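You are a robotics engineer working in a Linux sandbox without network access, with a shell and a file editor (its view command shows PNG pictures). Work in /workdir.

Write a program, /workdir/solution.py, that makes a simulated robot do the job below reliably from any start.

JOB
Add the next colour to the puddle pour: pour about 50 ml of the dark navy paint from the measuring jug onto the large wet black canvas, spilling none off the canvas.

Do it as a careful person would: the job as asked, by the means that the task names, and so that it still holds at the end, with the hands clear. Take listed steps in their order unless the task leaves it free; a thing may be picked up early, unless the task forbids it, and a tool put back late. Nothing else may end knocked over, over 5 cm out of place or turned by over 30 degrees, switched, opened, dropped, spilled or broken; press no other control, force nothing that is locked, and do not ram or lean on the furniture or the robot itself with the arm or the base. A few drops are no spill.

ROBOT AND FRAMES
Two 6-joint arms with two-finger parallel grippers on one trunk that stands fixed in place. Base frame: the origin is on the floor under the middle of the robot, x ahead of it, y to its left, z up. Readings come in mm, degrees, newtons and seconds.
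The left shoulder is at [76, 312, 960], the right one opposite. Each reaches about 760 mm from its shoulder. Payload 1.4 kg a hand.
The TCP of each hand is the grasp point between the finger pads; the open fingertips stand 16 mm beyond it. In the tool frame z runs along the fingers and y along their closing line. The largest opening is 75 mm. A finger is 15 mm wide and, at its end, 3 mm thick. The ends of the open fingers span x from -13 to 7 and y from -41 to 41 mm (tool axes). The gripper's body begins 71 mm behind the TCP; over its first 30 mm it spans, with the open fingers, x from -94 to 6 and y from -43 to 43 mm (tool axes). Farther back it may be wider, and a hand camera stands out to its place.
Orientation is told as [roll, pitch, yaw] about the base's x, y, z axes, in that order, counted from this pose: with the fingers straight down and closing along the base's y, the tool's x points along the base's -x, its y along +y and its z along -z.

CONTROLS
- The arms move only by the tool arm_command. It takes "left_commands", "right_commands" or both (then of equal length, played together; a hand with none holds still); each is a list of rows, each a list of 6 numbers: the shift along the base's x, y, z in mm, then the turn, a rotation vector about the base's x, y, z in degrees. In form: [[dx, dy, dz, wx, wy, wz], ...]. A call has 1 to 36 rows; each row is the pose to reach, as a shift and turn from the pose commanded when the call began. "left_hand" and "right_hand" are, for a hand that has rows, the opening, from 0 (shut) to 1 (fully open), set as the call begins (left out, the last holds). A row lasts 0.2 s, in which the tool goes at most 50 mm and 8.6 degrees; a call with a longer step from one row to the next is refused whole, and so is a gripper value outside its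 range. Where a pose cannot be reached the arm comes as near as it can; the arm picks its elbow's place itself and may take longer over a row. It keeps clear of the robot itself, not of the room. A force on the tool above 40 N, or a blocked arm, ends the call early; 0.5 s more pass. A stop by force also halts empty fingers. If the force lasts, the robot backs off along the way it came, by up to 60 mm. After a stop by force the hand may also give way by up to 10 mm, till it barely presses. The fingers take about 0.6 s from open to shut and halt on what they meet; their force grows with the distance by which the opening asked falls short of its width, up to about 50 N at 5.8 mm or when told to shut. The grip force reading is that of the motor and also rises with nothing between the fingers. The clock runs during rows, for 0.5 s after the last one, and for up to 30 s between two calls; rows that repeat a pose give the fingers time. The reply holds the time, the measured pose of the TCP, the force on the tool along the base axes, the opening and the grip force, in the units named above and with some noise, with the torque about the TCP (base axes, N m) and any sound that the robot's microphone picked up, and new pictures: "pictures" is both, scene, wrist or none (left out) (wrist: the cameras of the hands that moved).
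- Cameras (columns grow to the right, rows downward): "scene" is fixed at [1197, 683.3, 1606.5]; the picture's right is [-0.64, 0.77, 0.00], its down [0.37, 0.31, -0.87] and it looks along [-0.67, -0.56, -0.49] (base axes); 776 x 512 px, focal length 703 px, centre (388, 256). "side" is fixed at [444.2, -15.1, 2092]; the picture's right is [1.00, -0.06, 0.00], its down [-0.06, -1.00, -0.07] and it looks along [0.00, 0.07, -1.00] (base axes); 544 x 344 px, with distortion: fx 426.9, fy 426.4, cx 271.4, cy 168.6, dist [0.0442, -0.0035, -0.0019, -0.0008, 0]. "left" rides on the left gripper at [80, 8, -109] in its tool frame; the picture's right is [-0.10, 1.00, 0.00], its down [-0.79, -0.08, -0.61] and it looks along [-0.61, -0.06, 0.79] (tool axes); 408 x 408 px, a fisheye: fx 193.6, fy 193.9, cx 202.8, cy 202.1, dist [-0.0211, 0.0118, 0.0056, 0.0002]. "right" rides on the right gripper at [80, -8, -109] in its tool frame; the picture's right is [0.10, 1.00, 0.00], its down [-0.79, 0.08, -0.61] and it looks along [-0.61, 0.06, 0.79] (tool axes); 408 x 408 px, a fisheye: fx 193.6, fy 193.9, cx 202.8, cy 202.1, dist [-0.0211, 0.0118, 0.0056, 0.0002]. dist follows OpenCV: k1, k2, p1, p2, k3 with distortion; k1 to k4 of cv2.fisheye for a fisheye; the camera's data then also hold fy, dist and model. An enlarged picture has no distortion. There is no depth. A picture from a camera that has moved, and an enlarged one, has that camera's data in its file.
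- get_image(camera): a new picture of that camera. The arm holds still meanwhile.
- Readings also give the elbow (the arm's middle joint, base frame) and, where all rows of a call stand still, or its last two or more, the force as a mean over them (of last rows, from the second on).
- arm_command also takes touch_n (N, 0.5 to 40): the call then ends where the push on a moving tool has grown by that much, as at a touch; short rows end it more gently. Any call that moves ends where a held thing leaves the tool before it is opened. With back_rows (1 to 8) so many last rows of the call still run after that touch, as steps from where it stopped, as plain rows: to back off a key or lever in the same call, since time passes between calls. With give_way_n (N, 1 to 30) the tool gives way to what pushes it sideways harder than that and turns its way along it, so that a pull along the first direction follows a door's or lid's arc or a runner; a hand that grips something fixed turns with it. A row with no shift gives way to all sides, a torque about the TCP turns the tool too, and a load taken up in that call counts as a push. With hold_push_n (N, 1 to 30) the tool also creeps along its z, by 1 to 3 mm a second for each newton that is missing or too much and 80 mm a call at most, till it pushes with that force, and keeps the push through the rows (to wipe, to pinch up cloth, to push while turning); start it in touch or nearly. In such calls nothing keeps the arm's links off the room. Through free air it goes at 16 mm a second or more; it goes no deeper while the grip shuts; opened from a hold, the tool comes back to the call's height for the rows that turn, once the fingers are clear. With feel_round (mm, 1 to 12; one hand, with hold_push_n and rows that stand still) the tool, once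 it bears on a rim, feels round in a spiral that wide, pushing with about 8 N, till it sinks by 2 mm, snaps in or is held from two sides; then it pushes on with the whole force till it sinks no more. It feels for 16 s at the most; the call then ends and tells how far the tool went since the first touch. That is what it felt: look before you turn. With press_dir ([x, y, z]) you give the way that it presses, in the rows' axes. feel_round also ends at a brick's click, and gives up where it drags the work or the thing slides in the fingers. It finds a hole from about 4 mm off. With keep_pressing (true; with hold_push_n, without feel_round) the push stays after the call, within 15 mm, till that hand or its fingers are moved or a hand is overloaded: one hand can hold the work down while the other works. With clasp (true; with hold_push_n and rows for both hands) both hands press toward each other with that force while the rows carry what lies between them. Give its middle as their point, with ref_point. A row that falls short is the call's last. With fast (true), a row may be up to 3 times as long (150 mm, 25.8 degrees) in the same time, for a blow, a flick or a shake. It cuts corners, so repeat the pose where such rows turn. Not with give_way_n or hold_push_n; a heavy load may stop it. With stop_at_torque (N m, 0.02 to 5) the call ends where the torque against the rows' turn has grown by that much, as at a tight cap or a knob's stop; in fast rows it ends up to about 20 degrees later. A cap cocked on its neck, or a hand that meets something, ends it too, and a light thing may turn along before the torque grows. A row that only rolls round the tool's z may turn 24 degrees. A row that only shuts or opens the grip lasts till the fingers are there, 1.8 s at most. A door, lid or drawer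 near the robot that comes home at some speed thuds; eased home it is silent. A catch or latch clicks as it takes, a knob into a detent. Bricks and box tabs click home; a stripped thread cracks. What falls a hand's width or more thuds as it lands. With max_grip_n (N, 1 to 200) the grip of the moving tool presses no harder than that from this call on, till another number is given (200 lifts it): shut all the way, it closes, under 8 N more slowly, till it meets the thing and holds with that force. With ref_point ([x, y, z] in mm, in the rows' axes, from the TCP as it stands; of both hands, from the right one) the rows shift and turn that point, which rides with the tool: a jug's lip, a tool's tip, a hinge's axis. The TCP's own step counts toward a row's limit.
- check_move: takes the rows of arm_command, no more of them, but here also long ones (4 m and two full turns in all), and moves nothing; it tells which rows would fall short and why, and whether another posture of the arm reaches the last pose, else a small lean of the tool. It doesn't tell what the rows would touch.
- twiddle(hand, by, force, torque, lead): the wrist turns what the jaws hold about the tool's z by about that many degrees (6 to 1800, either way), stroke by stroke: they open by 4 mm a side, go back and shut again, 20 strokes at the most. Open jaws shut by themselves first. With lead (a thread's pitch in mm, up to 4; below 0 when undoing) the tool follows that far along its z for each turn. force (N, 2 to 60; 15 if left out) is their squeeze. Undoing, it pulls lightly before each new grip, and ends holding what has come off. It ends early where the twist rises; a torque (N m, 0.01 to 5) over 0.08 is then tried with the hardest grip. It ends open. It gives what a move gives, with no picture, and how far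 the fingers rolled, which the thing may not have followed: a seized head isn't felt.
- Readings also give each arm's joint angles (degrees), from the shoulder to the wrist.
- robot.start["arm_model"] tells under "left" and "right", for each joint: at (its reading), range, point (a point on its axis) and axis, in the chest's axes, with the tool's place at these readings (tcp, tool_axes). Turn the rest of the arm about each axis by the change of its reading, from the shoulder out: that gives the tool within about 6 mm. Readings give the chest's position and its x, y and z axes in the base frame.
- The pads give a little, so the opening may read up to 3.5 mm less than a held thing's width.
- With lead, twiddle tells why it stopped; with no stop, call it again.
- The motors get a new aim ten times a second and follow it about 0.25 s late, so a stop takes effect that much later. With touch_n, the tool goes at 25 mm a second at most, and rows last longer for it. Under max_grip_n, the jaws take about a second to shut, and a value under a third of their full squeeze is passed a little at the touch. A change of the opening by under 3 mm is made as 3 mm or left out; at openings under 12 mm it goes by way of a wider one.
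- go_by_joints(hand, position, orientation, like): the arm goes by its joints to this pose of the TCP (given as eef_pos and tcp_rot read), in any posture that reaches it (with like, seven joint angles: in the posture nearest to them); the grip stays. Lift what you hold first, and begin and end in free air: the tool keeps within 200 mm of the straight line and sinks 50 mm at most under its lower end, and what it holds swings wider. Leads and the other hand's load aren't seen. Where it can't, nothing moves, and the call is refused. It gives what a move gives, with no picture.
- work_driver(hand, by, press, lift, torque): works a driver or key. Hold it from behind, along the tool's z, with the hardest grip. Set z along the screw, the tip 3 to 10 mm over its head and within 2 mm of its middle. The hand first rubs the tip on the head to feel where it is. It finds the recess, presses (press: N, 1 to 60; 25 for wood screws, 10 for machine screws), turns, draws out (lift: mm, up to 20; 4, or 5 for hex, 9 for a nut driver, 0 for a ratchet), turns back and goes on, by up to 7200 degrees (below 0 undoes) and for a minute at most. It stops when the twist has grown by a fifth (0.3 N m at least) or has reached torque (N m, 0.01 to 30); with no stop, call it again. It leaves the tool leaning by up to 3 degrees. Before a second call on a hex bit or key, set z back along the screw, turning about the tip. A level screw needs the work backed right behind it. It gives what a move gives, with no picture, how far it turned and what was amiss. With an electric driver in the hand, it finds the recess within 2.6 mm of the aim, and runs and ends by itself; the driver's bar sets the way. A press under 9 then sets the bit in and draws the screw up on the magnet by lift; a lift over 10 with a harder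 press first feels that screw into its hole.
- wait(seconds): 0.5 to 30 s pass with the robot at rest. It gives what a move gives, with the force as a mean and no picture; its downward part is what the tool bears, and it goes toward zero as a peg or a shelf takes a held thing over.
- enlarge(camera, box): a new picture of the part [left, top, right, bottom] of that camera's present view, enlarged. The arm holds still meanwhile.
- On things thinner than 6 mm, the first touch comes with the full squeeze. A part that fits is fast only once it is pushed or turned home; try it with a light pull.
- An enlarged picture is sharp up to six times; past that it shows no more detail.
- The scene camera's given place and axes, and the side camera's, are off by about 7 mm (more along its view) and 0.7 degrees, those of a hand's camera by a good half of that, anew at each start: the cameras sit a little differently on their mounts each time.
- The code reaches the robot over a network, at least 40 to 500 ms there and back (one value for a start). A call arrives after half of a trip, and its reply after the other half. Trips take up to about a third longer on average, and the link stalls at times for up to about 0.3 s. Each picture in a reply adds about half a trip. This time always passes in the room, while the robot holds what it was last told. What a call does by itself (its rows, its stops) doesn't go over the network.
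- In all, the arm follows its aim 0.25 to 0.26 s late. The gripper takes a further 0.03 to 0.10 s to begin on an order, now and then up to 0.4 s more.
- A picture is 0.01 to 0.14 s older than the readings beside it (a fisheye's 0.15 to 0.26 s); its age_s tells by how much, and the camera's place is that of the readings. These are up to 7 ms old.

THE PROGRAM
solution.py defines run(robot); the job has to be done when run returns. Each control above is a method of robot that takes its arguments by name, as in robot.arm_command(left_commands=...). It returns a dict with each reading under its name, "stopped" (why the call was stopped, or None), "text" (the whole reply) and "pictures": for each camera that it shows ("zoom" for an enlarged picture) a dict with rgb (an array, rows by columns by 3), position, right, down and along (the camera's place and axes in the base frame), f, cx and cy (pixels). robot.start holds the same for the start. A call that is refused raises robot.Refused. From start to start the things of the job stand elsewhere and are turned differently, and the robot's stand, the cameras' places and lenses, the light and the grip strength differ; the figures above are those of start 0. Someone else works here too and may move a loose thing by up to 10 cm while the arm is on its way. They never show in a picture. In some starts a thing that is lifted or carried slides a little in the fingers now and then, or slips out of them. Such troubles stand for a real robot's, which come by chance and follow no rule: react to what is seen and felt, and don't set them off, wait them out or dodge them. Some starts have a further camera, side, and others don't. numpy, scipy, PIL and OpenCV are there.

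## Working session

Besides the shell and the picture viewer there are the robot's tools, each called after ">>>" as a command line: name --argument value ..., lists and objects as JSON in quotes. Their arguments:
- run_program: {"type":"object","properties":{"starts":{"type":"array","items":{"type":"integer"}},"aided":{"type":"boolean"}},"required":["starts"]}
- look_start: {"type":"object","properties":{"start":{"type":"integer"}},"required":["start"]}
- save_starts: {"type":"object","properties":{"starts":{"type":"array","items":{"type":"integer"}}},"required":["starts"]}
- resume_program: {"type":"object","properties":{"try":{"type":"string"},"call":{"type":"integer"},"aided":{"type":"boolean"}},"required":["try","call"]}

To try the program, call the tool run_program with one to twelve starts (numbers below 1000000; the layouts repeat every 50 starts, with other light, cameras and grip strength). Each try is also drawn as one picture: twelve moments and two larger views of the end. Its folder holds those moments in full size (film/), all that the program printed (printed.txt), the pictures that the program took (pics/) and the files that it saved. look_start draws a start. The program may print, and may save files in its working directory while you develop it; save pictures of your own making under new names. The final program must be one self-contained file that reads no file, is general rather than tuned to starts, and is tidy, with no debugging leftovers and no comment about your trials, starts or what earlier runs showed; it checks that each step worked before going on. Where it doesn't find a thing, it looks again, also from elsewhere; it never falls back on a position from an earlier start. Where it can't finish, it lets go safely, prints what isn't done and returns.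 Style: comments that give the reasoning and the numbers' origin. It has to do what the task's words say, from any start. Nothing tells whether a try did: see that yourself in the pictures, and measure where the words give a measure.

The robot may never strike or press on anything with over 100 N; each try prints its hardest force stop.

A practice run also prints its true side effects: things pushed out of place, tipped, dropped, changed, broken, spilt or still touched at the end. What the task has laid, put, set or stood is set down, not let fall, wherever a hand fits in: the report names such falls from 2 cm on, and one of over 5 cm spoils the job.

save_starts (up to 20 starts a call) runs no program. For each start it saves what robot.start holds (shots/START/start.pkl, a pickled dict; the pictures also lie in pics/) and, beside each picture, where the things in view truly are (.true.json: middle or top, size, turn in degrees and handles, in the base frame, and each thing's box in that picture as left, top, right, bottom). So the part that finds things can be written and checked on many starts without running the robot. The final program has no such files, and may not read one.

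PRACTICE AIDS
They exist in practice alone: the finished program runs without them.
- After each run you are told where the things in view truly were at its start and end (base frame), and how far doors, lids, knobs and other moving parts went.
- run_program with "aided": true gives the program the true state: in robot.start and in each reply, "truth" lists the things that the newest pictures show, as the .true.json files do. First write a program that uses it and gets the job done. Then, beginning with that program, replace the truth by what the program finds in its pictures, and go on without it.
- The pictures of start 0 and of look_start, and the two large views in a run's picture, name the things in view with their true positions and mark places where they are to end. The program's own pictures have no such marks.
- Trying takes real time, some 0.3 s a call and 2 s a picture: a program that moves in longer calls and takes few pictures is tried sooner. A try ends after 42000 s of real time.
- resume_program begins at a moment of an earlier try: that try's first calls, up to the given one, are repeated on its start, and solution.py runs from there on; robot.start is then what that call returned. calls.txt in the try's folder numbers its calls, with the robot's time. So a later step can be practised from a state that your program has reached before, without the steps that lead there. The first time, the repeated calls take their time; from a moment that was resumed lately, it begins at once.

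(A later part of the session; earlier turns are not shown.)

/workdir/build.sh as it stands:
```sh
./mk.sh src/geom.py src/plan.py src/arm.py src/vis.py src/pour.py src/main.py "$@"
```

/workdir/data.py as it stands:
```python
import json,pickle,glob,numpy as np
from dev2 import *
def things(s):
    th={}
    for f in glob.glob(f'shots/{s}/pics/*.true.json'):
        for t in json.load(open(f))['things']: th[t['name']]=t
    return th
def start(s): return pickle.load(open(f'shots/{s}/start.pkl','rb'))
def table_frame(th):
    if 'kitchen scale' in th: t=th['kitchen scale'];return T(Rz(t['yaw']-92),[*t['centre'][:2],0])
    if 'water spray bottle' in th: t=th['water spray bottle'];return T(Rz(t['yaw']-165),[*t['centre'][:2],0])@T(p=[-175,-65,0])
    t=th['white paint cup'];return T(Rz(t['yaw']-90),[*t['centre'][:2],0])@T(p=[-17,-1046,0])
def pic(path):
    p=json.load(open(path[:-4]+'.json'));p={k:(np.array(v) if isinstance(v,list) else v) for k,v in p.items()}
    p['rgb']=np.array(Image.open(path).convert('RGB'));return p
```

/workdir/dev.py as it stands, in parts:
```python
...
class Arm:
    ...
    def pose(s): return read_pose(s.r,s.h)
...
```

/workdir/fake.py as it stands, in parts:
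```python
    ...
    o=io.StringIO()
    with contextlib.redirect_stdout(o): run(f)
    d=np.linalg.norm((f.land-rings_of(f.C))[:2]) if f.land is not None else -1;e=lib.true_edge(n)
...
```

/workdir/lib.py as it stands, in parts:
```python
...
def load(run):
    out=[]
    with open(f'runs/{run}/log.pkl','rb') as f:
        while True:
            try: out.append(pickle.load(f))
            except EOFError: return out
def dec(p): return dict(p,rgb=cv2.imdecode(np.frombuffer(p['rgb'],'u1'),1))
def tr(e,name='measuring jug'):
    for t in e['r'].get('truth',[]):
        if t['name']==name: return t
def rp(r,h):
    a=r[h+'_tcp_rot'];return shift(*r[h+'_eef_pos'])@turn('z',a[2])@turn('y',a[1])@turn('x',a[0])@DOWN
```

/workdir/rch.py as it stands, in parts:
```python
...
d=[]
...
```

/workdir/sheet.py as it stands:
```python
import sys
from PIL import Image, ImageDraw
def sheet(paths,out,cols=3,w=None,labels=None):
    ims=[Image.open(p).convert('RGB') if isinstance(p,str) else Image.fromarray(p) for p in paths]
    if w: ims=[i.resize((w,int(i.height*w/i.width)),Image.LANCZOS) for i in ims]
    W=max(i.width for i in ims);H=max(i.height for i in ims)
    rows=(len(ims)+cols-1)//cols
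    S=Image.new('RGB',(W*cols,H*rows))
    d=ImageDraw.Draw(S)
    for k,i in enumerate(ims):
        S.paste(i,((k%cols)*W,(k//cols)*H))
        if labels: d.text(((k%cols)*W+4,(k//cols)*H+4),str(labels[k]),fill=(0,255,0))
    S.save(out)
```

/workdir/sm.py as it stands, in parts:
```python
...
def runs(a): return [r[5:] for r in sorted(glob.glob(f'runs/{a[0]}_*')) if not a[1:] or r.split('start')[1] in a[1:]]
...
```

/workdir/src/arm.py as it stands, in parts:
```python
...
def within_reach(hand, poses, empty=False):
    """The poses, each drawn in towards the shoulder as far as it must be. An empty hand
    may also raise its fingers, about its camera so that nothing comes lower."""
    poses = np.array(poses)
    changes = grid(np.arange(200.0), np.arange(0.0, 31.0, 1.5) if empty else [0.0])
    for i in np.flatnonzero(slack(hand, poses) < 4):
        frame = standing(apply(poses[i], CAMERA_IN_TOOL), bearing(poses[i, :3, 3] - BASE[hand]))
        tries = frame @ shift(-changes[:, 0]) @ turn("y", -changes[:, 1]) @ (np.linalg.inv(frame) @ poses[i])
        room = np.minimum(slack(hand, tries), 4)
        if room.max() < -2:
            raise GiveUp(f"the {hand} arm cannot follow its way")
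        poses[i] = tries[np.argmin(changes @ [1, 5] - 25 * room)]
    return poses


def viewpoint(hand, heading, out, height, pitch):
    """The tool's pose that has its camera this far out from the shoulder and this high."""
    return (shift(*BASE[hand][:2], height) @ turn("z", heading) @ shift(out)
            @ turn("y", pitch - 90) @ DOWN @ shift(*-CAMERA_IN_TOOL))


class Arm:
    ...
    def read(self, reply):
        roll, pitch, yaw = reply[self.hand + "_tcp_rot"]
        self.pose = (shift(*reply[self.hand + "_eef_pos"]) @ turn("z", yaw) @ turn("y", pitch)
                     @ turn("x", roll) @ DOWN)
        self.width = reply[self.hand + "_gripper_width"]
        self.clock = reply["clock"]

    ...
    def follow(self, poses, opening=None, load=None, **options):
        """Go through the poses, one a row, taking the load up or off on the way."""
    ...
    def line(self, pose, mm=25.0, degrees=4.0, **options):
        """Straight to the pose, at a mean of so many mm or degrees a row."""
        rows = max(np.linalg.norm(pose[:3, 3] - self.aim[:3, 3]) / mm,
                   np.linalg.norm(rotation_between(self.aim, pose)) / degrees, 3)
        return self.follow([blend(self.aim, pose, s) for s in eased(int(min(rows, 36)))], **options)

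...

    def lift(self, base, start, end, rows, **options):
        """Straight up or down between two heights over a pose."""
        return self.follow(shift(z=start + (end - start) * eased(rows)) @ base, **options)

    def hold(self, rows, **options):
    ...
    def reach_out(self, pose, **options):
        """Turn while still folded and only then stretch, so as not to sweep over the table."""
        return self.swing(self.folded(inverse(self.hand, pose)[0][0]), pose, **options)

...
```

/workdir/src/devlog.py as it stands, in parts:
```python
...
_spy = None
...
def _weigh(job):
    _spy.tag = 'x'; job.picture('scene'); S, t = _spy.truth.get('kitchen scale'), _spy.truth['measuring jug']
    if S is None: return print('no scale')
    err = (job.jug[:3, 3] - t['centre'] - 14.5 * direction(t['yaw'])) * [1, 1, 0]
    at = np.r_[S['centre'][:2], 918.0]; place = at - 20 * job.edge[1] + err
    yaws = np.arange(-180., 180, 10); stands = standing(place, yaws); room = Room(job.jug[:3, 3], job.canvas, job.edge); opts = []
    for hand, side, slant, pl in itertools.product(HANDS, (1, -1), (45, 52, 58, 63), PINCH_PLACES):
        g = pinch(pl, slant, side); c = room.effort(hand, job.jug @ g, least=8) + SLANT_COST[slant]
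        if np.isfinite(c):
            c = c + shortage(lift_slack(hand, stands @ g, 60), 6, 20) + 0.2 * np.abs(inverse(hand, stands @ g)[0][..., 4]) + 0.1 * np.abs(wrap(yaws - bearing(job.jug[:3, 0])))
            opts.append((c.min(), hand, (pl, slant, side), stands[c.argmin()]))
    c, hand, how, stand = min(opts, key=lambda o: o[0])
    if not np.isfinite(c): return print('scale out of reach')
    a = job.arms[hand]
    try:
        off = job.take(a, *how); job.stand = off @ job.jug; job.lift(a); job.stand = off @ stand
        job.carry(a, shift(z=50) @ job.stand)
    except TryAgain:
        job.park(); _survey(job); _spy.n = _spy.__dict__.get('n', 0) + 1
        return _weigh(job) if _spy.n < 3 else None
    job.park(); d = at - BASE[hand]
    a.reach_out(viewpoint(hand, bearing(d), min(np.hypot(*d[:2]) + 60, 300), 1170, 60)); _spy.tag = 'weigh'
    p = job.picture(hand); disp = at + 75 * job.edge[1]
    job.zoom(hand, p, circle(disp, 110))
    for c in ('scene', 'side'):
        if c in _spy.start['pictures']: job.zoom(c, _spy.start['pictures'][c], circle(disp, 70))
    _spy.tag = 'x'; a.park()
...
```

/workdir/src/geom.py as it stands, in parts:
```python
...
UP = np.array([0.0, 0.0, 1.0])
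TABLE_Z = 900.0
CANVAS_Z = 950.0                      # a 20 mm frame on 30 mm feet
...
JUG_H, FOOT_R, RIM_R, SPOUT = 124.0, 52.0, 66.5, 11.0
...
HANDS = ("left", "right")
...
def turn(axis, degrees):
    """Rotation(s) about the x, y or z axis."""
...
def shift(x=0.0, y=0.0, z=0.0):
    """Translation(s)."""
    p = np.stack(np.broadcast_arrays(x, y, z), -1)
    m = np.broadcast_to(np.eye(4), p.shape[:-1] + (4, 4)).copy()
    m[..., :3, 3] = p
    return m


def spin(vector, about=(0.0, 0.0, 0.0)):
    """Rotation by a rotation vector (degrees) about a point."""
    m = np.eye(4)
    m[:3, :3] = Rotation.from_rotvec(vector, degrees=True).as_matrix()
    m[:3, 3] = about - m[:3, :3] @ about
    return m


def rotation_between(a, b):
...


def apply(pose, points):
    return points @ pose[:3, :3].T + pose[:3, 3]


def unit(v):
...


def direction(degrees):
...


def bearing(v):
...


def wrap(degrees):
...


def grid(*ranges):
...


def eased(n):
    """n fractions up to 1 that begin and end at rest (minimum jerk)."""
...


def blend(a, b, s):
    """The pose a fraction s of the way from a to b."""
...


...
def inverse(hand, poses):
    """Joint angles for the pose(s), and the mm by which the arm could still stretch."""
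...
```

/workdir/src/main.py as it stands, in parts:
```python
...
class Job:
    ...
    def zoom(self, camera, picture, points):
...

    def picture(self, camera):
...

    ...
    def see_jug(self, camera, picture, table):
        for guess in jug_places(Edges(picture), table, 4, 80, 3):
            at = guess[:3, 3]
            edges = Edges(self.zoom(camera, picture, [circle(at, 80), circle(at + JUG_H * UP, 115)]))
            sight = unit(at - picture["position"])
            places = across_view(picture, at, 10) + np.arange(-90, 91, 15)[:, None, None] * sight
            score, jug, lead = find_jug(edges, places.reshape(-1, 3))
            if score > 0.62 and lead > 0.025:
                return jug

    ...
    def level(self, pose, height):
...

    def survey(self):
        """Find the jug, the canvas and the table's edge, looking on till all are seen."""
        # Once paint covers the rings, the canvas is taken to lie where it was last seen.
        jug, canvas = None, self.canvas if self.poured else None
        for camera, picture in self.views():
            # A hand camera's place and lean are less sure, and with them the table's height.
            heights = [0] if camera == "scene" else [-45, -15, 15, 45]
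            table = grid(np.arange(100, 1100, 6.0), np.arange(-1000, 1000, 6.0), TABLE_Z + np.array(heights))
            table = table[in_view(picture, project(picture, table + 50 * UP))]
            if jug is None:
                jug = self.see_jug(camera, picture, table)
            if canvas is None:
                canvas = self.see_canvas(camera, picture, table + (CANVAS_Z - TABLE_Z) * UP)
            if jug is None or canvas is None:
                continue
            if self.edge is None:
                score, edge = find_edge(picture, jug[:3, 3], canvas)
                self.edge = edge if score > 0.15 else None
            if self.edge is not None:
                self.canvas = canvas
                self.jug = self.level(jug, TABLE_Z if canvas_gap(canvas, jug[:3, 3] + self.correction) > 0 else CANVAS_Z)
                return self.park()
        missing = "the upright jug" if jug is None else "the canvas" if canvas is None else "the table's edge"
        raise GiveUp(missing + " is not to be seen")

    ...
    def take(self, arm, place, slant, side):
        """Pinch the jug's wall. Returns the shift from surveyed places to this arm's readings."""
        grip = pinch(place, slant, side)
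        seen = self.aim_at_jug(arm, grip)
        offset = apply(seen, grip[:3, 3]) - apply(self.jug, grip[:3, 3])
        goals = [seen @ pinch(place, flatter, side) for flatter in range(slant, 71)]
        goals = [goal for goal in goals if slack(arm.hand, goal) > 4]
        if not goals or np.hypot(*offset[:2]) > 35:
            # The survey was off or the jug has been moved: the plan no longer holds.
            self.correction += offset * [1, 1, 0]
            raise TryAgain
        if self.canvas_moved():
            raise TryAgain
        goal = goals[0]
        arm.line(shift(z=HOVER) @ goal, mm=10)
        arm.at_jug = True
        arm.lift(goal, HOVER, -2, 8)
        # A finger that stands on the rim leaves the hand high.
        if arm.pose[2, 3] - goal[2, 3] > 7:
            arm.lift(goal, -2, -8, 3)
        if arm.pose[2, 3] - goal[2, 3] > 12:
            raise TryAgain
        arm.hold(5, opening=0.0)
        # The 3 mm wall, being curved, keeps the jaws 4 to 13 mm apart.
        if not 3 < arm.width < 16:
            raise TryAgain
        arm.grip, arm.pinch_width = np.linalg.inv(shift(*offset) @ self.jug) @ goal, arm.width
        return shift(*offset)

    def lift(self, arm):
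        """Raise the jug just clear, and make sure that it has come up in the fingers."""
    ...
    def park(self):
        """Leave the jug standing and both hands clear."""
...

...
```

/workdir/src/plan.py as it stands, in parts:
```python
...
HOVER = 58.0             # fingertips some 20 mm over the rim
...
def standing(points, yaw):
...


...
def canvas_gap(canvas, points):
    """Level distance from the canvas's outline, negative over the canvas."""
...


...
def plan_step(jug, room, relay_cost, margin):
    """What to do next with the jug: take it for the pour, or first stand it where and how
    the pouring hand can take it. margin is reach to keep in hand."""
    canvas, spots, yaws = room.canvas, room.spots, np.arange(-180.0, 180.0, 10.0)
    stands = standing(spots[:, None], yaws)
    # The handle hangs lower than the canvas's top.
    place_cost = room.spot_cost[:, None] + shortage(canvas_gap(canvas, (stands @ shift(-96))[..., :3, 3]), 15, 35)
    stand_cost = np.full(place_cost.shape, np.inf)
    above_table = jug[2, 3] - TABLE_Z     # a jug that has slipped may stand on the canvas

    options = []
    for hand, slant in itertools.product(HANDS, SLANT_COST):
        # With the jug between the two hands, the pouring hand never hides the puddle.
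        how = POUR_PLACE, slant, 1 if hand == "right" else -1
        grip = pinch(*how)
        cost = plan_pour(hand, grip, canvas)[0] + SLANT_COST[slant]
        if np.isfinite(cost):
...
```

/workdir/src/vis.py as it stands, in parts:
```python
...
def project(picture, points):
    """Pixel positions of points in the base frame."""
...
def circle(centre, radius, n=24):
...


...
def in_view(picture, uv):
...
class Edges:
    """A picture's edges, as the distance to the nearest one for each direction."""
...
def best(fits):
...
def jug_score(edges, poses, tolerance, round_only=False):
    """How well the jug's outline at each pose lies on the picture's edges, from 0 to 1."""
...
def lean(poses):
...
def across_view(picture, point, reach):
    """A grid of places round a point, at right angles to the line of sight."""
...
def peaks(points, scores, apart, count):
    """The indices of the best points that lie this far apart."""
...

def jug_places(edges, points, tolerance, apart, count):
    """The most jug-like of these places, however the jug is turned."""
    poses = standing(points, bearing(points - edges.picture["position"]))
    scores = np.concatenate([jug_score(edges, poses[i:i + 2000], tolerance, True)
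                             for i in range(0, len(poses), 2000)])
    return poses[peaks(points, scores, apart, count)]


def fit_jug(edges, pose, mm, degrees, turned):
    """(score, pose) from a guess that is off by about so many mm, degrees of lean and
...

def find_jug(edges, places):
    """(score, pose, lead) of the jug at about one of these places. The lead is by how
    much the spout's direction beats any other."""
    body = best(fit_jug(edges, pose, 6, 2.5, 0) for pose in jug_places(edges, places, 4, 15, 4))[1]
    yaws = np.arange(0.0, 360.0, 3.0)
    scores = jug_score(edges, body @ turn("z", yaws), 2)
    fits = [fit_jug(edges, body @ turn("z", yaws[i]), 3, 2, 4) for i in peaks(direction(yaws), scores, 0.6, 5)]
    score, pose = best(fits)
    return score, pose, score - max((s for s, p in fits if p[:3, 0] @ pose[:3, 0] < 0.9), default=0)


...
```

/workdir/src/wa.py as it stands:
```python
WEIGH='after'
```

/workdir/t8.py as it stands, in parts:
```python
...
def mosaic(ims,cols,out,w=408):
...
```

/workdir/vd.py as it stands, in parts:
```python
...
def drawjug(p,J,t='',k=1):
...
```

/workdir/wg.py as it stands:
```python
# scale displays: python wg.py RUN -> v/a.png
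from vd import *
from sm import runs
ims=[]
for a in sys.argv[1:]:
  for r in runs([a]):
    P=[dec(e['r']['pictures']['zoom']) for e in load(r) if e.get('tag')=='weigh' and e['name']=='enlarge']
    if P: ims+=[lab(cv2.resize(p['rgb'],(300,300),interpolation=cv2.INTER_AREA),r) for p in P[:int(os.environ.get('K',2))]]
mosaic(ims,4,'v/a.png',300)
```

```bash
cd /workdir
cat > gy.py <<'E'
# jug's motion on closing and while held: python gy.py RUN...
from sm import *
for a in sys.argv[1:]:
  for r in runs([a]):
    L=load(r);t=None;o=None
    for i,e in enumerate(L):
        if e.get('fn')=='plan_step': step=e['out'];dep=e.get('depth','')
        if e['name']=='note': continue
        n=tr(e) or t
        if e['name']=='arm_command':
            h='left' if 'left_commands' in e['kw'] else 'right';R=e['r'];w=R[h+'_gripper_width']
            if e['kw'].get(h+'_hand')==0:
                P=rp(R,h);H=h;side=step[1][2];f=unit(P[:3,2]*[1,1,0]);l=np.cross(UP,f)*side;d=np.array(n['centre'])-t['centre']
                o=[r[:3],r[9:].rjust(3),'[%3d]'%i,h[0],'%3d %d %2d'%tuple(step[1]),dep,'dyaw%3d in%3d dz%3d'%(wrap(n['yaw']-t['yaw'])*side,d@l,P[2,3]-e['arms'][h]['aim'][2,3]-2),'|']
            if o and h==H:
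                if e['kw'].get(h+'_hand',0)>0: print(*o);o=None
                else:
                    s='%.1f/%d'%(w,n['tilt'])
                    if s!=o[-1] and not({'tip','dose'}&set(e['stack'])): o.append(s)
                    if w<1.2: print(*o,'LOST',e['stack'][1],R['stopped'] and R['stopped'][11:17]);o=None
            if R['stopped'] and 'left the' not in R['stopped']: print('   ',i,e['stack'][1:3],R['stopped'][:90])
        t=n
E
python gy.py 023
```

```text
023   0 [ 19] r 236 45 -1 40 dyaw-10 in  5 dz -2 | 8.5/1 4.4/8 4.1/8 4.1/3 4.1/2
023   0 [ 41] r 258 58 -1 30 dyaw-16 in 10 dz  7 | 6.3/4 6.3/1 5.2/6 5.2/9 5.2/10
023   0 [ 67] r 258 45 -1 25 dyaw-12 in  6 dz -6 | 7.0/2 2.6/6 2.2/6 2.2/0
023   0 [ 89] r 281 52 -1 40 dyaw-11 in  7 dz -4 | 9.6/3 9.6/2 9.6/3 8.1/7 8.1/9 8.1/8 8.1/9
023   1 [ 19] r 123 45  1 40 dyaw -6 in  3 dz  3 | 8.5/2 8.5/1 8.5/0 8.5/2 8.5/0 8.5/1 8.4/2 8.4/3
023   1 [ 44] r 123 58  1 30 dyaw -2 in  4 dz  4 | 10.4/0 10.4/2 10.2/3 10.2/1
023   1 [ 69] r 123 45  1 25 dyaw -1 in  3 dz  0 | 6.7/0 6.6/1 6.6/3 6.6/2 6.6/0 6.6/1
023   1 [ 94] r 123 52  1 40 dyaw -5 in  4 dz  4 | 9.2/2 9.1/1 9.1/0 9.1/2 9.1/1 9.1/2
023   1 [119] r 123 63  1 30 dyaw  1 in  2 dz  1 | 11.5/0 11.5/2 11.3/2 11.3/1
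023   1 [145] r 123 32  1 50 dyaw -8 in  3 dz  3 | 6.9/1 6.7/1 6.7/2 6.7/1 6.7/2
    169 ['lift', 'take'] stopped in row 8 (right hand): the force on the tool passed its limit at 40 N (the reading
023   1 [171] r 123 45  1 40 dyaw -3 in  3 dz  3 | 8.8/0 8.7/1 8.1/2 8.0/2 8.0/3
023   1 [196] r 123 58  1 30 dyaw  0 in  2 dz  2 | 10.9/0 10.9/2 10.9/3 10.9/2 10.9/1 10.9/0
023  15 [ 19] r 303 63  1 30 dyaw  0 in-10 dz  7 | 10.6/1 9.8/2 0.0/0 LOST carry row 7 
023  15 [ 38] r 303 58  1 30 dyaw -1 in -5 dz  0 | 10.4/2 10.4/1 10.4/0 10.4/1 10.2/1
023  15 [ 63] r 303 58  1 30 dyaw  0 in -5 dz  0 | 10.6/2 10.6/1 10.6/0 10.6/1 10.6/2
023  19 [ 19] r 281 45  1 40 dyaw -8 in  4 dz  1 | 8.1/2 7.8/1 7.8/2
023  19 [ 44] r 303 58  1 30 dyaw -6 in  5 dz  3 | 10.8/1 10.3/2 10.3/1 10.3/2 10.3/1
023  19 [ 70] r 281 45  1 25 dyaw -6 in  4 dz  0 | 7.0/2 6.8/2 6.8/3
023  19 [ 95] r 281 52  1 40 dyaw -6 in  3 dz  0 | 9.2/2 8.4/4 8.1/6 7.8/7 7.8/8 7.8/7 7.8/10
023  19 [121] l 281 63 -1 30 dyaw -2 in -3 dz  4 | 11.1/0 11.1/2 11.1/1 11.1/2 11.1/1 11.1/2
023  19 [147] r 281 32  1 50 dyaw-12 in  1 dz  0 | 5.7/2 5.7/1 5.7/2
023  19 [173] r 303 45  1 40 dyaw -8 in  5 dz  1 | 8.1/2 7.8/1 7.8/2 7.6/3 7.6/2 7.6/4 7.6/5
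023  19 [199] l 236 58  1 30 dyaw -5 in  5 dz  0 | 11.1/1 11.1/2 11.1/1 11.1/0 11.1/1 11.1/0 11.1/1
023   3 [ 34] r 303 45  1 25 dyaw-14 in 13 dz-10 | 5.4/1 5.4/2 4.8/5 4.8/3 4.8/2 4.8/4
023   3 [ 59] r 303 52  1 40 dyaw-11 in  9 dz -7 | 10.8/0 0.0/0 LOST carry row 6 
023   3 [ 95] r 303 45  1 40 dyaw-28 in 19 dz  1 | 6.0/1 5.4/2 4.8/6 4.8/4 4.8/8
023   3 [140] r 303 45  1 40 dyaw-17 in 14 dz -1 | 6.6/1 6.6/0 6.6/4 6.6/3 6.6/2 6.6/1
023  45 [ 19] r 303 58  1 30 dyaw -3 in  2 dz  5 | 9.4/1 9.0/1
023  45 [ 44] r 303 45  1 25 dyaw  0 in  0 dz -7 | 6.8/0 6.8/1
023  45 [ 69] r 303 52  1 40 dyaw -2 in  0 dz  1 | 10.0/0 10.0/1
023  45 [ 94] r 303 63  1 30 dyaw -2 in  1 dz  5 | 8.8/0 8.8/2 8.8/3 8.8/2 8.8/1 8.6/1
023  45 [119] r 303 32  1 50 dyaw -8 in  0 dz  0 | 6.8/1 5.6/4 5.6/3 5.6/5 5.6/4 5.6/5
023  45 [144] r 303 45  1 40 dyaw -3 in  0 dz  0 | 8.6/1
023  45 [169] r 303 58  1 30 dyaw -3 in  1 dz  4 | 9.6/1 9.6/0 7.2/6 6.4/7 6.4/10
023  45 [194] r 303 45  1 40 dyaw -6 in  2 dz  0 | 9.0/2 8.4/3 7.2/5 7.2/4 7.2/7
```

```bash
cd /workdir
cat > sd.py <<'E'
# direction of slides in the hand's frame (fw, in, up)
from sm import *
def poses(t):
    d=np.array(t['handles'][0])-t['centre'];p=np.degrees(np.arcsin(d[2]/np.linalg.norm(d)))-7.5
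    r=np.sqrt(max(t['tilt']**2-p*p,0))
    return [shift(*t['centre'])@turn('z',t['yaw'])@turn('y',p)@turn('x',s*r)@shift(14.5,0,-62) for s in(1,-1)]
for a in sys.argv[1:]:
  for r in runs([a]):
    L=load(r);t=None;o=None
    for i,e in enumerate(L):
        if e['name']=='note': continue
        t=tr(e) or t
        if e['name']!='arm_command': continue
        h='left' if 'left_commands' in e['kw'] else 'right';R=e['r'];w=R[h+'_gripper_width'];P=rp(R,h)
        if e['kw'].get(h+'_hand')==0:
            H=h;J0=blend(*poses(t),.5);P0=P;w0=lw=w;f=unit(P[:3,2]*[1,1,0]);l=np.cross(UP,f);side=np.sign(l@(J0-P)[:3,3]);M=np.array([f,l*side,UP]);o=[r[:3],r[9:],f'[{i}] w{w}']
        elif o and h==H:
            if e['kw'].get(h+'_hand',0)>0 or w<1.2 or e['stack'][1:3]==['line','put']:
                if len(o)>3: print(*o)
                o=None
            elif w<lw-.5:
                D=[P0@np.linalg.inv(P)@J@np.linalg.inv(J0) for J in poses(t)];D=min(D,key=lambda D:np.linalg.norm((M@(apply(D,P0[:3,3])-P0[:3,3]))*[.3,1,0]))
                v=M@rotation_between(np.eye(4),D)*side;lw=w
                o.append('| %s w%.1f move %s rot %s'%(e['stack'][1],w,(M@(apply(D,P0[:3,3])-P0[:3,3])).round().astype(int),v.round().astype(int)))
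E
python sd.py 021 022 023
```

```text
021 0 [60] w9.6 | carry w6.7 move [3 0 4] rot [-7 -6 -9] | carry w5.9 move [-1 -1 -7] rot [  0 -15 -12]
021 0 [110] w8.9 | carry w7.4 move [-2  0 -3] rot [-2 -7 -6]
021 29 [31] w7.1 | carry w6.5 move [ 5 -1 -1] rot [ 5 -4  0]
021 3 [34] w7.2 | lift w3.9 move [  2   1 -31] rot [-2 -1 -7] | carry w2.7 move [ 22  11 -33] rot [ 7 -1 -4]
022 29 [31] w7.1 | carry w5.3 move [ 2  6 -6] rot [ 2 -8 -6]
022 7 [31] w8.1 | lift w7.4 move [-1 -2 -5] rot [ 0 -2 -1]
023 0 [19] w8.5 | lift w4.4 move [ -8  -1 -35] rot [  0  10 -13]
023 0 [41] w6.3 | carry w5.2 move [ 0 -2 -4] rot [ 0 -6 -3]
023 0 [67] w7.0 | lift w2.6 move [-13   1 -41] rot [ -4  11 -11]
023 0 [89] w9.6 | carry w8.1 move [2 2 4] rot [-4 -3 -2]
023 1 [171] w8.8 | carry w8.1 move [ 1 -1 -8] rot [ 1 -4 -2]
023 15 [19] w10.6 | lift w9.8 move [ 0 -1 -8] rot [ 4 -3 -2]
023 19 [95] w9.2 | lift w8.4 move [-1  0  2] rot [-2 -4 -2] | carry w7.8 move [-2 -1  0] rot [ 0 -8 -3]
023 3 [34] w5.4 | carry w4.8 move [-5  2 -3] rot [ 1 -4 -1]
023 3 [95] w6.0 | lift w5.4 move [-2  0 -4] rot [-1 -3 -2] | carry w4.8 move [-4  1 -9] rot [ 3 -6 -3]
023 45 [119] w6.8 | lift w5.6 move [ -1   1 -13] rot [ 0 -5 -7]
023 45 [169] w9.6 | carry w7.2 move [ 1  0 -3] rot [ 0 -7 -5] | carry w6.4 move [5 0 1] rot [-6 -2 -8]
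023 45 [194] w9.0 | lift w8.4 move [ 2 -1 -1] rot [ 1 -4  1] | carry w7.2 move [2 0 0] rot [ 0 -6 -1]
```

```bash
cd /workdir && python - <<'E'
from lib import *
n=0
for run in [r[5:] for a in('016','018','019','021','022','023') for r in sorted(glob.glob(f'runs/{a}_*'))]:
    L=load(run);H=None
    for i,e in enumerate(L):
        if e['name']=='note' or 'clock' not in e['r']: continue
        for h in HANDS:
            if e['kw'].get(h+'_hand')==0: H=h
            elif h==H and e['kw'].get(h+'_hand',0)>0: H=None
        if H:
            n+=1;r=e['r']
            if r[H+'_grip_force']<45 or 'left the' in r['text']: print(run,i,e['name'],r['clock'],'F',r[H+'_grip_force'],'w',r[H+'_gripper_width'],'f',r[H+'_contact_force'],tr(e) and (tr(e)['foot_top_z'][0],tr(e)['tilt']),[l[:70] for l in r['text'].split('\n') if 'sound' in l or 'hear' in l or 'thud' in l])
print(n)
E
cat runs/022_start0/calls.txt | sed -n 18,30p | cut -c1-160; ls runs/022_start0/film
```

```text
016_start15 15 arm_command 24.2 F 42.7 w 0.0 f [-5.2, -0.2, -2.4] (900.0, 0) []
016_start15 16 arm_command 26.6 F 43.1 w 0.0 f [-0.2, 0.4, -1.7] (900.0, 0) []
016_start15 17 arm_command 32.2 F 43.2 w 0.0 f [-2.8, -3.4, -1.6] (900.0, 0) []
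016_start15 18 arm_command 34.8 F 42.9 w 0.0 f [0.4, 0.2, 1.0] (900.0, 0) []
016_start15 19 arm_command 36.5 F 43.1 w 0.0 f [1.4, 1.9, 2.7] (900.0, 0) []
016_start15 30 arm_command 53.4 F 42.8 w 0.0 f [0.8, 0.4, -0.5] (900.0, 0) []
016_start15 31 arm_command 55.6 F 42.5 w 0.0 f [-1.2, 0.6, -1.9] (900.0, 0) []
016_start15 32 arm_command 61.2 F 43.1 w 0.0 f [-5.1, -5.1, -2.9] (900.0, 0) []
016_start15 33 arm_command 63.8 F 42.6 w 0.0 f [4.4, 3.4, 1.5] (900.0, 0) []
016_start15 34 arm_command 65.5 F 42.4 w 0.0 f [-0.9, -2.4, 0.2] (900.0, 0) []
016_start15 46 arm_command 86.7 F 42.6 w 0.0 f [0.8, 0.1, 0.7] (900.0, 0) []
016_start15 47 arm_command 89.7 F 43.1 w 0.0 f [1.0, 0.4, 2.0] (900.0, 0) []
016_start15 48 arm_command 92.2 F 42.9 w 0.0 f [5.6, 4.4, 2.1] (900.0, 0) []
016_start15 49 arm_command 94.0 F 43.1 w 0.0 f [1.9, 2.1, 7.3] (899.0, 1) []
016_start3 16 arm_command 30.4 F 43.4 w 0.0 f [0.6, 0.7, 0.7] (900.0, 0) []
016_start3 17 arm_command 32.7 F 43.5 w 0.0 f [-5.7, -5.5, -3.7] (900.0, 0) []
016_start3 18 arm_command 35.3 F 43.4 w 0.0 f [4.9, 3.2, 5.0] (900.0, 0) []
016_start3 19 arm_command 37.1 F 43.8 w 0.0 f [-4.0, -2.9, 3.4] (896.0, 4) []
016_start45 32 arm_command 60.8 F 0.0 w 9.6 f [3.0, -3.7, -2.1] (898.0, 3) []
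016_start45 33 arm_command 61.4 F 37.1 w 0.0 f [-0.3, 0.3, -3.2] (900.0, 0) []
016_start45 34 arm_command 68.9 F 37.3 w 0.0 f [-7.6, -1.3, -3.7] (900.0, 0) []
016_start45 35 arm_command 72.3 F 37.5 w 0.0 f [-6.9, -2.1, -3.8] (900.0, 0) []
016_start45 37 arm_command 78.0 F 37.4 w 0.0 f [7.7, 1.7, 1.9] (900.0, 0) []
016_start45 40 arm_command 84.1 F 36.8 w 0.0 f [-2.0, -0.7, -2.6] (900.0, 0) []
016_start45 41 arm_command 87.5 F 37.3 w 0.0 f [-2.3, -1.0, -3.2] (900.0, 0) []
016_start45 42 arm_command 94.2 F 36.7 w 0.0 f [-4.6, 4.5, -3.4] (900.0, 0) []
016_start45 43 arm_command 96.8 F 37.1 w 0.0 f [5.4, -4.5, 1.8] (900.0, 0) []
016_start45 44 arm_command 98.7 F 37.0 w 0.0 f [-2.8, 3.2, 2.1] (900.0, 0) []
018_start1 49 arm_command 88.0 F 41.5 w 0.0 f [0.1, 0.4, 0.2] (950.0, 0) []
022_start0 33 arm_command 47.3 F 38.6 w 0.0 f [1.3, -1.2, 0.5] (900.0, 0) []
022_start0 57 arm_command 75.9 F 38.6 w 0.0 f [-1.4, 0.2, 0.5] (900.0, 0) []
022_start0 81 arm_command 106.4 F 38.0 w 0.0 f [0.1, 0.1, -0.8] (879.0, 18) []
023_start15 21 arm_command 31.2 F 41.7 w 0.0 f [2.6, -0.1, -1.3] (900.0, 0) []
023_start3 61 arm_command 91.7 F 46.0 w 0.0 f [1.5, 1.1, 0.6] (900.0, 0) []
837
18 34.8 s enlarge
19 36.9 s arm_command
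20 39.1 s arm_command
21 40.9 s arm_command
22 43.5 s arm_command
23 47.3 s arm_command
24 48.5 s arm_command
25 50.5 s arm_command
26 55.0 s arm_command
27 55.1 s get_image
28 55.8 s enlarge
29 57.9 s enlarge
30 58.3 s get_image
00_0s.png
01_11s.png
02_27s.png
03_41s.png
04_55s.png
05_65s.png
06_85s.png
07_95s.png
08_115s.png
09_131s.png
10_158s.png
11_178s.png
```

```bash
cd /workdir
sed -i 's/    with contextlib.redirect_stdout(o): run(f)/    if os.environ.get("TB"): Job(f).do()\n    with contextlib.redirect_stdout(o): run(f)/' fake.py; TB=1 python - <<'E' 2>&1 | tail -20
import sys,traceback
sys.argv=['f','1','5']
try: exec(open('fake.py').read())
except Exception as e:
    tb=sys.exc_info()[2];fr=[]
    while tb: fr.append(tb.tb_frame);tb=tb.tb_next
    print([f.f_code.co_name for f in fr]);l=fr[-1].f_locals;print(l['i'],len(l['poses']),inverse(l['hand'],l['poses'][l['i']]),l['room'].max())
    for f in fr:
        if f.f_code.co_name=='do': print(f.f_locals['step'][:3],f.f_locals['self'].jug[:3,3],bearing(f.f_locals['self'].jug[:3,0]))
        if f.f_code.co_name=='pour': s=f.f_locals['spot'];print(s[:3,3],bearing(s[:3,0]),f.f_locals['cost'])
    print(inverse(l['hand'],l['poses'])[0][::3])
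E
```

```text
['<module>', '<module>', 'do', 'pour', 'carry', 'follow', 'within_reach']
6 34 (array([-50.3,  51.9,  13.8, 104.2,  57.9, -81.7]), np.float64(-15.53971653461872)) -3.247311965280062
('left', (128, 58, -1), True) [458.2 -31.2 900. ] -108.85660686648242
[746.5 331.8 955.9] -96.00000000000001 74.59689342096408
[[-50.3  42.2  43.7  84.   57.9 -81.8]
 [-52.2  28.6  60.2  84.   58.1 -85.3]
 [-50.3  51.9  13.8 104.2  57.9 -81.7]
 [-49.1  51.1  13.8 103.6  57.7 -80.1]
 [-44.8  44.6  24.6  94.3  56.9 -74.3]
 [-36.7  30.4  50.1  74.3  54.6 -63.7]
 [-25.2  23.8  61.7  59.1  50.1 -50.9]
 [-13.1  23.7  63.4  49.6  43.9 -40.1]
 [ -3.2  28.8  56.9  46.3  38.5 -33. ]
 [  3.1  35.8  46.3  47.7  35.  -29.2]
 [  5.8  40.8  37.8  50.2  33.4 -27.7]
 [  6.3  42.   35.9  50.9  33.1 -27.4]]
```

```bash
cd /workdir && cat > t21.py <<'E'
from vd import *
L=load('022_start0')
for i in range(84,103):
    e=L[i];print(i,e['name'],e.get('fn',''),e.get('kw',{}).get('camera'),end='; ')
p=dec(L[85]['r']['pictures']['scene']);table=grid(np.arange(100, 1100, 6.0), np.arange(-1000, 1000, 6.0), [900.]);table=table[in_view(p, project(p, table + 50 * UP))]
G=jug_places(Edges(p),table,4,80,3);print(G[:,:3,3],jug_score(Edges(p),G,4,True).round(2)*100)
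ims=[]
for g,i in zip(G,(86,88,90)):
    z=dec(L[i]['r']['pictures']['zoom']);E=Edges(z);at=g[:3,3];sight=unit(at-p['position']);t=time.time()
    places=(across_view(p,at,15)+np.arange(-90,91,30)[:,None,None]*sight).reshape(-1,3)
    leans=np.array([spin(a*direction(b),62*UP) for a in(13,24) for b in range(0,360,30)])
    P=(standing(places,0.)[:,None]@leans).reshape(-1,4,4)
    sc=np.concatenate([jug_score(E,P[k:k+2000],4,True) for k in range(0,len(P),2000)])
    tops=(P@shift(z=200))[:,:3,3]
    s,body=best(fit_jug(E,P[k],6,4,0) for k in peaks(tops,sc,15,4))
    yaws=np.arange(0.,360,3);scores=jug_score(E,body@turn('z',yaws),2)
    fits=[fit_jug(E,body@turn('z',yaws[k]),3,2,4) for k in peaks(direction(yaws),scores,.6,5)];s2,J=best(fits)
    print('%.2f %.2f'%(s,s2),sorted(round(float(f[0]),2) for f in fits),apply(J,np.array([-14.5,0,62])),lean(J).round(),bearing(J[:3,0]).round(),bearing(J[:3,2]).round(),'%.1fs'%(time.time()-t));ims.append(drawjug(z,J))
print(tr(L[85]))
mosaic(ims,3,'v/a.png',400)
E
python t21.py
```

```text
84 arm_command  None; 85 get_image  scene; 86 enlarge  scene; 87 note find_jug None; 88 enlarge  scene; 89 note find_jug None; 90 enlarge  scene; 91 note find_jug None; 92 note find_rings None; 93 enlarge  scene; 94 note find_rings None; 95 note find_canvas None; 96 get_image  scene; 97 enlarge  scene; 98 note find_jug None; 99 enlarge  scene; 100 note find_jug None; 101 enlarge  scene; 102 note find_jug None; [[730. 302. 900.]
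 [478. -88. 900.]
 [508.  26. 900.]] [60. 54. 50.]
0.47 0.51 [0.47, 0.49, 0.49, 0.51, 0.51] [730.7 301.2 975.8] 9.0 48.0 158.0 1.5s
0.78 0.79 [0.76, 0.77, 0.77, 0.77, 0.79] [459.3 -90.4 969.8] 19.0 31.0 -103.0 1.5s
0.35 0.41 [0.37, 0.38, 0.38, 0.4, 0.41] [ 566.6   53.  1017.5] 15.0 179.0 127.0 1.6s
{'name': 'measuring jug', 'centre': [475.0, -94.0, 971.0], 'size': [162.0, 133.0, 124.0], 'yaw': 34.0, 'tilt': 18, 'foot_top_z': [879.0, 1063.0], 'handles': [[414.0, -138.0, 962.0]]}
```

View /workdir/v/a.png

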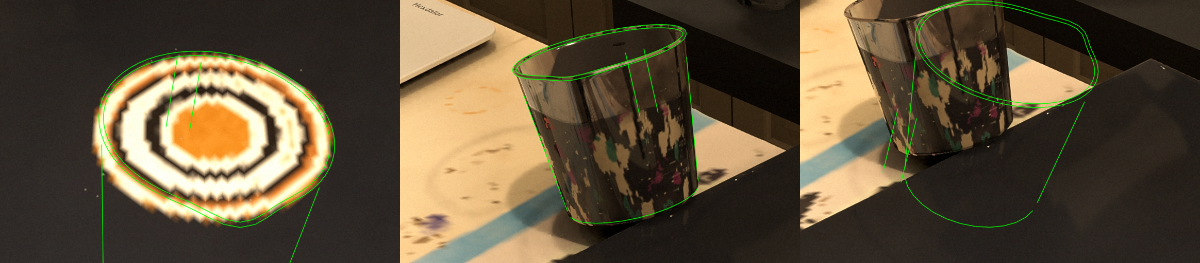

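```bash
cd /workdir && cat > ed_.py <<'E'
def sub(f,a,b):
    s=open(f).read();assert s.count(a)==1,(f,a,s.count(a));open(f,'w').write(s.replace(a,b))
E
python - <<'E'
from ed_ import sub
sub('src/arm.py','''    """The poses, each drawn in towards the shoulder as far as it must be. An empty hand
    may also raise its fingers, about its camera so that nothing comes lower."""
    poses = np.array(poses)
    changes = grid(np.arange(200.0), np.arange(0.0, 31.0, 1.5) if empty else [0.0])
''','''    """The poses, each drawn in towards the shoulder as far as it must be. An empty hand may also
    raise its fingers (about its camera, so that nothing comes lower); one with the jug may turn aside."""
    poses = np.array(poses)
    axis, changes = "y" if empty else "z", grid(np.arange(200.0), np.arange(-30.0, 1 if empty else 31, 1.5))
''')
sub('src/arm.py','turn("y", -changes[:, 1])','turn(axis, changes[:, 1])')
sub('src/arm.py','np.argmin(changes @ [1, 5] - 25 * room)','np.argmin(np.abs(changes) @ [1, 5] - 25 * room)')
sub('src/vis.py','''def jug_places(edges, points, tolerance, apart, count):
    """The most jug-like of these places, however the jug is turned."""
    poses = standing(points, bearing(points - edges.picture["position"]))
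''','''def jug_places(edges, points, tolerance, apart, count, leaning=False):
    """The most jug-like of these places, however the jug is turned."""
    poses = standing(points, bearing(points - edges.picture["position"]))
    if leaning:     # with its foot on the canvas's edge, by 29 degrees at most
        leans = [spin(by * direction(way), JUG_H / 2 * UP) for by in (13, 24) for way in range(0, 360, 30)]
        poses = (poses[:, None] @ np.array(leans)).reshape(-1, 4, 4)
''')
sub('src/vis.py','    return poses[peaks(points, scores, apart, count)]','    return poses[peaks((poses @ shift(z=JUG_H))[:, :3, 3], scores, apart, count)]')
sub('src/vis.py','def find_jug(edges, places):','def find_jug(edges, places, leaning):')
sub('src/vis.py','jug_places(edges, places, 4, 15, 4))[1]','jug_places(edges, places, 4, 15, 4, leaning))[1]')
sub('src/main.py','''        for guess in jug_places(Edges(picture), table, 4, 80, 3):
''','''        for leaning, guess in itertools.product((False, True), jug_places(Edges(picture), table, 4, 80, 3)):
''')
sub('src/main.py','''            score, jug, lead = find_jug(edges, places.reshape(-1, 3))
            if score > 0.62 and lead > 0.025:
''','''            score, jug, lead = find_jug(edges, places.reshape(-1, 3), leaning)
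            # The jug scores about 0.8, the rings and other round things under 0.56.
            if score > 0.62 and lead > (0.01 if leaning else 0.025):
''')
sub('src/main.py','''                self.jug = self.level(jug, TABLE_Z if canvas_gap(canvas, jug[:3, 3] + self.correction) > 0 else CANVAS_Z)
                return self.park()
        missing = "the upright jug"''','''                self.jug = self.grounded(jug)
                return self.park()
        missing = "the standing jug"''')
sub('src/main.py','''    def survey(self):
''','''    def grounded(self, jug):
        """The jug as seen, set on what bears it. After a slip that may be the canvas, or its edge."""
        if lean(jug) < 8:
            return self.level(jug, TABLE_Z if canvas_gap(self.canvas, jug[:3, 3] + self.correction) > 0 else CANVAS_Z)
        return shift(*self.correction[:2], TABLE_Z + FOOT_R * np.hypot(*jug[:2, 2]) - jug[2, 3]) @ jug

    def survey(self):
''')
sub('src/main.py','''        goal = goals[0]
        arm.line(shift(z=HOVER) @ goal, mm=10)
        arm.at_jug = True
        arm.lift(goal, HOVER, -2, 8)
''','''        goal = goals[0]
        arm.line(shift(*HOVER * self.jug[:3, 2]) @ goal, mm=10)
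        arm.at_jug = True
        arm.lift(goal, HOVER, -2, 8, self.jug[:3, 2])
''')
sub('src/arm.py','''    def lift(self, base, start, end, rows, **options):
        """Straight up or down between two heights over a pose."""
        return self.follow(shift(z=start + (end - start) * eased(rows)) @ base, **options)
''','''    def lift(self, base, start, end, rows, up=UP, **options):
        """Straight up or down between two heights over a pose."""
        return self.follow(shift(*np.outer(up, start + (end - start) * eased(rows))) @ base, **options)
''')
sub('src/plan.py','# a jug that has slipped may stand on the canvas','# a jug that has slipped may rest on the canvas')
sub('src/devlog.py','''    a.reach_out(viewpoint(hand, bearing(d), min(np.hypot(*d[:2]) + 60, 300), 1170, 60)); _spy.tag = 'weigh'
    p = job.picture(hand); disp = at + 75 * job.edge[1]
    job.zoom(hand, p, circle(disp, 110))
''','''    a.reach_out(viewpoint(hand, bearing(d) - 25, 300, 1200, 45)); _spy.tag = 'weigh'
    p = job.picture(hand); disp = at + 75 * job.edge[1]
    job.zoom(hand, p, circle(disp, 110))
''')
sub('src/devlog.py','place = at - 20 * job.edge[1] + err','place = at - 15 * job.edge[1] + 30 * np.cross(UP, job.edge[1]) + err')
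E
./build.sh src/wa.py src/devlog.py; python - <<'E'
from vd import *
L=load('022_start0');p=dec(L[85]['r']['pictures']['scene']);at=np.array([478,-88,900.]);sight=unit(at-p['position'])
for i in(88,99):
    s,J,l=find_jug(Edges(dec(L[i]['r']['pictures']['zoom'])),(across_view(p,at,10)+np.arange(-90,91,15)[:,None,None]*sight).reshape(-1,3),True);print('%.2f %.3f'%(s,l),J[:3,3],lean(J),bearing(J[:3,0]))
E
python fake.py 1 5 27 3 & python fake.py 2 | tail -12; wait
```

```text
0.79 0.017 [475.9 -63.9 914.4] 18.598658365406244 31.003393030599494
0.79 0.015 [476.  -63.8 914.4] 18.59401369977692 30.972577608594264
5 picks 2 land 41 edge 71 {'canv': (-1, ['park', 'put', 'hold'])} Poured about 48 ml; 
27 picks 2 land 6 edge 59 {'canv': (0, ['park', 'put', 'hold'])} Poured about 46 ml; 
3 picks 2 land 90 edge 112 {} Poured about 47 ml; 
mean picks, land, time [  2.   45.6 167.3] max [  2.   90.2 175.8]
3 picks 2 land 73 edge 139 {} Poured about 48 ml; 
29 picks 3 land 68 edge 82 {} Poured about 45 ml; 
37 picks 2 land 72 edge 89 {} Poured about 45 ml; 
38 picks 2 land 73 edge 127 {} Poured about 47 ml; 
42 picks 2 land 58 edge 81 {'canv': (-4, ['park', 'put', 'hold'])} Poured about 47 ml; 
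48 picks 3 land 4 edge 81 {'canv': (-3, ['park', 'put', 'hold'])} Poured about 47 ml; 
mean picks, land, time [  2.1  22.3 162.9] max [  3.   73.4 207. ]
```

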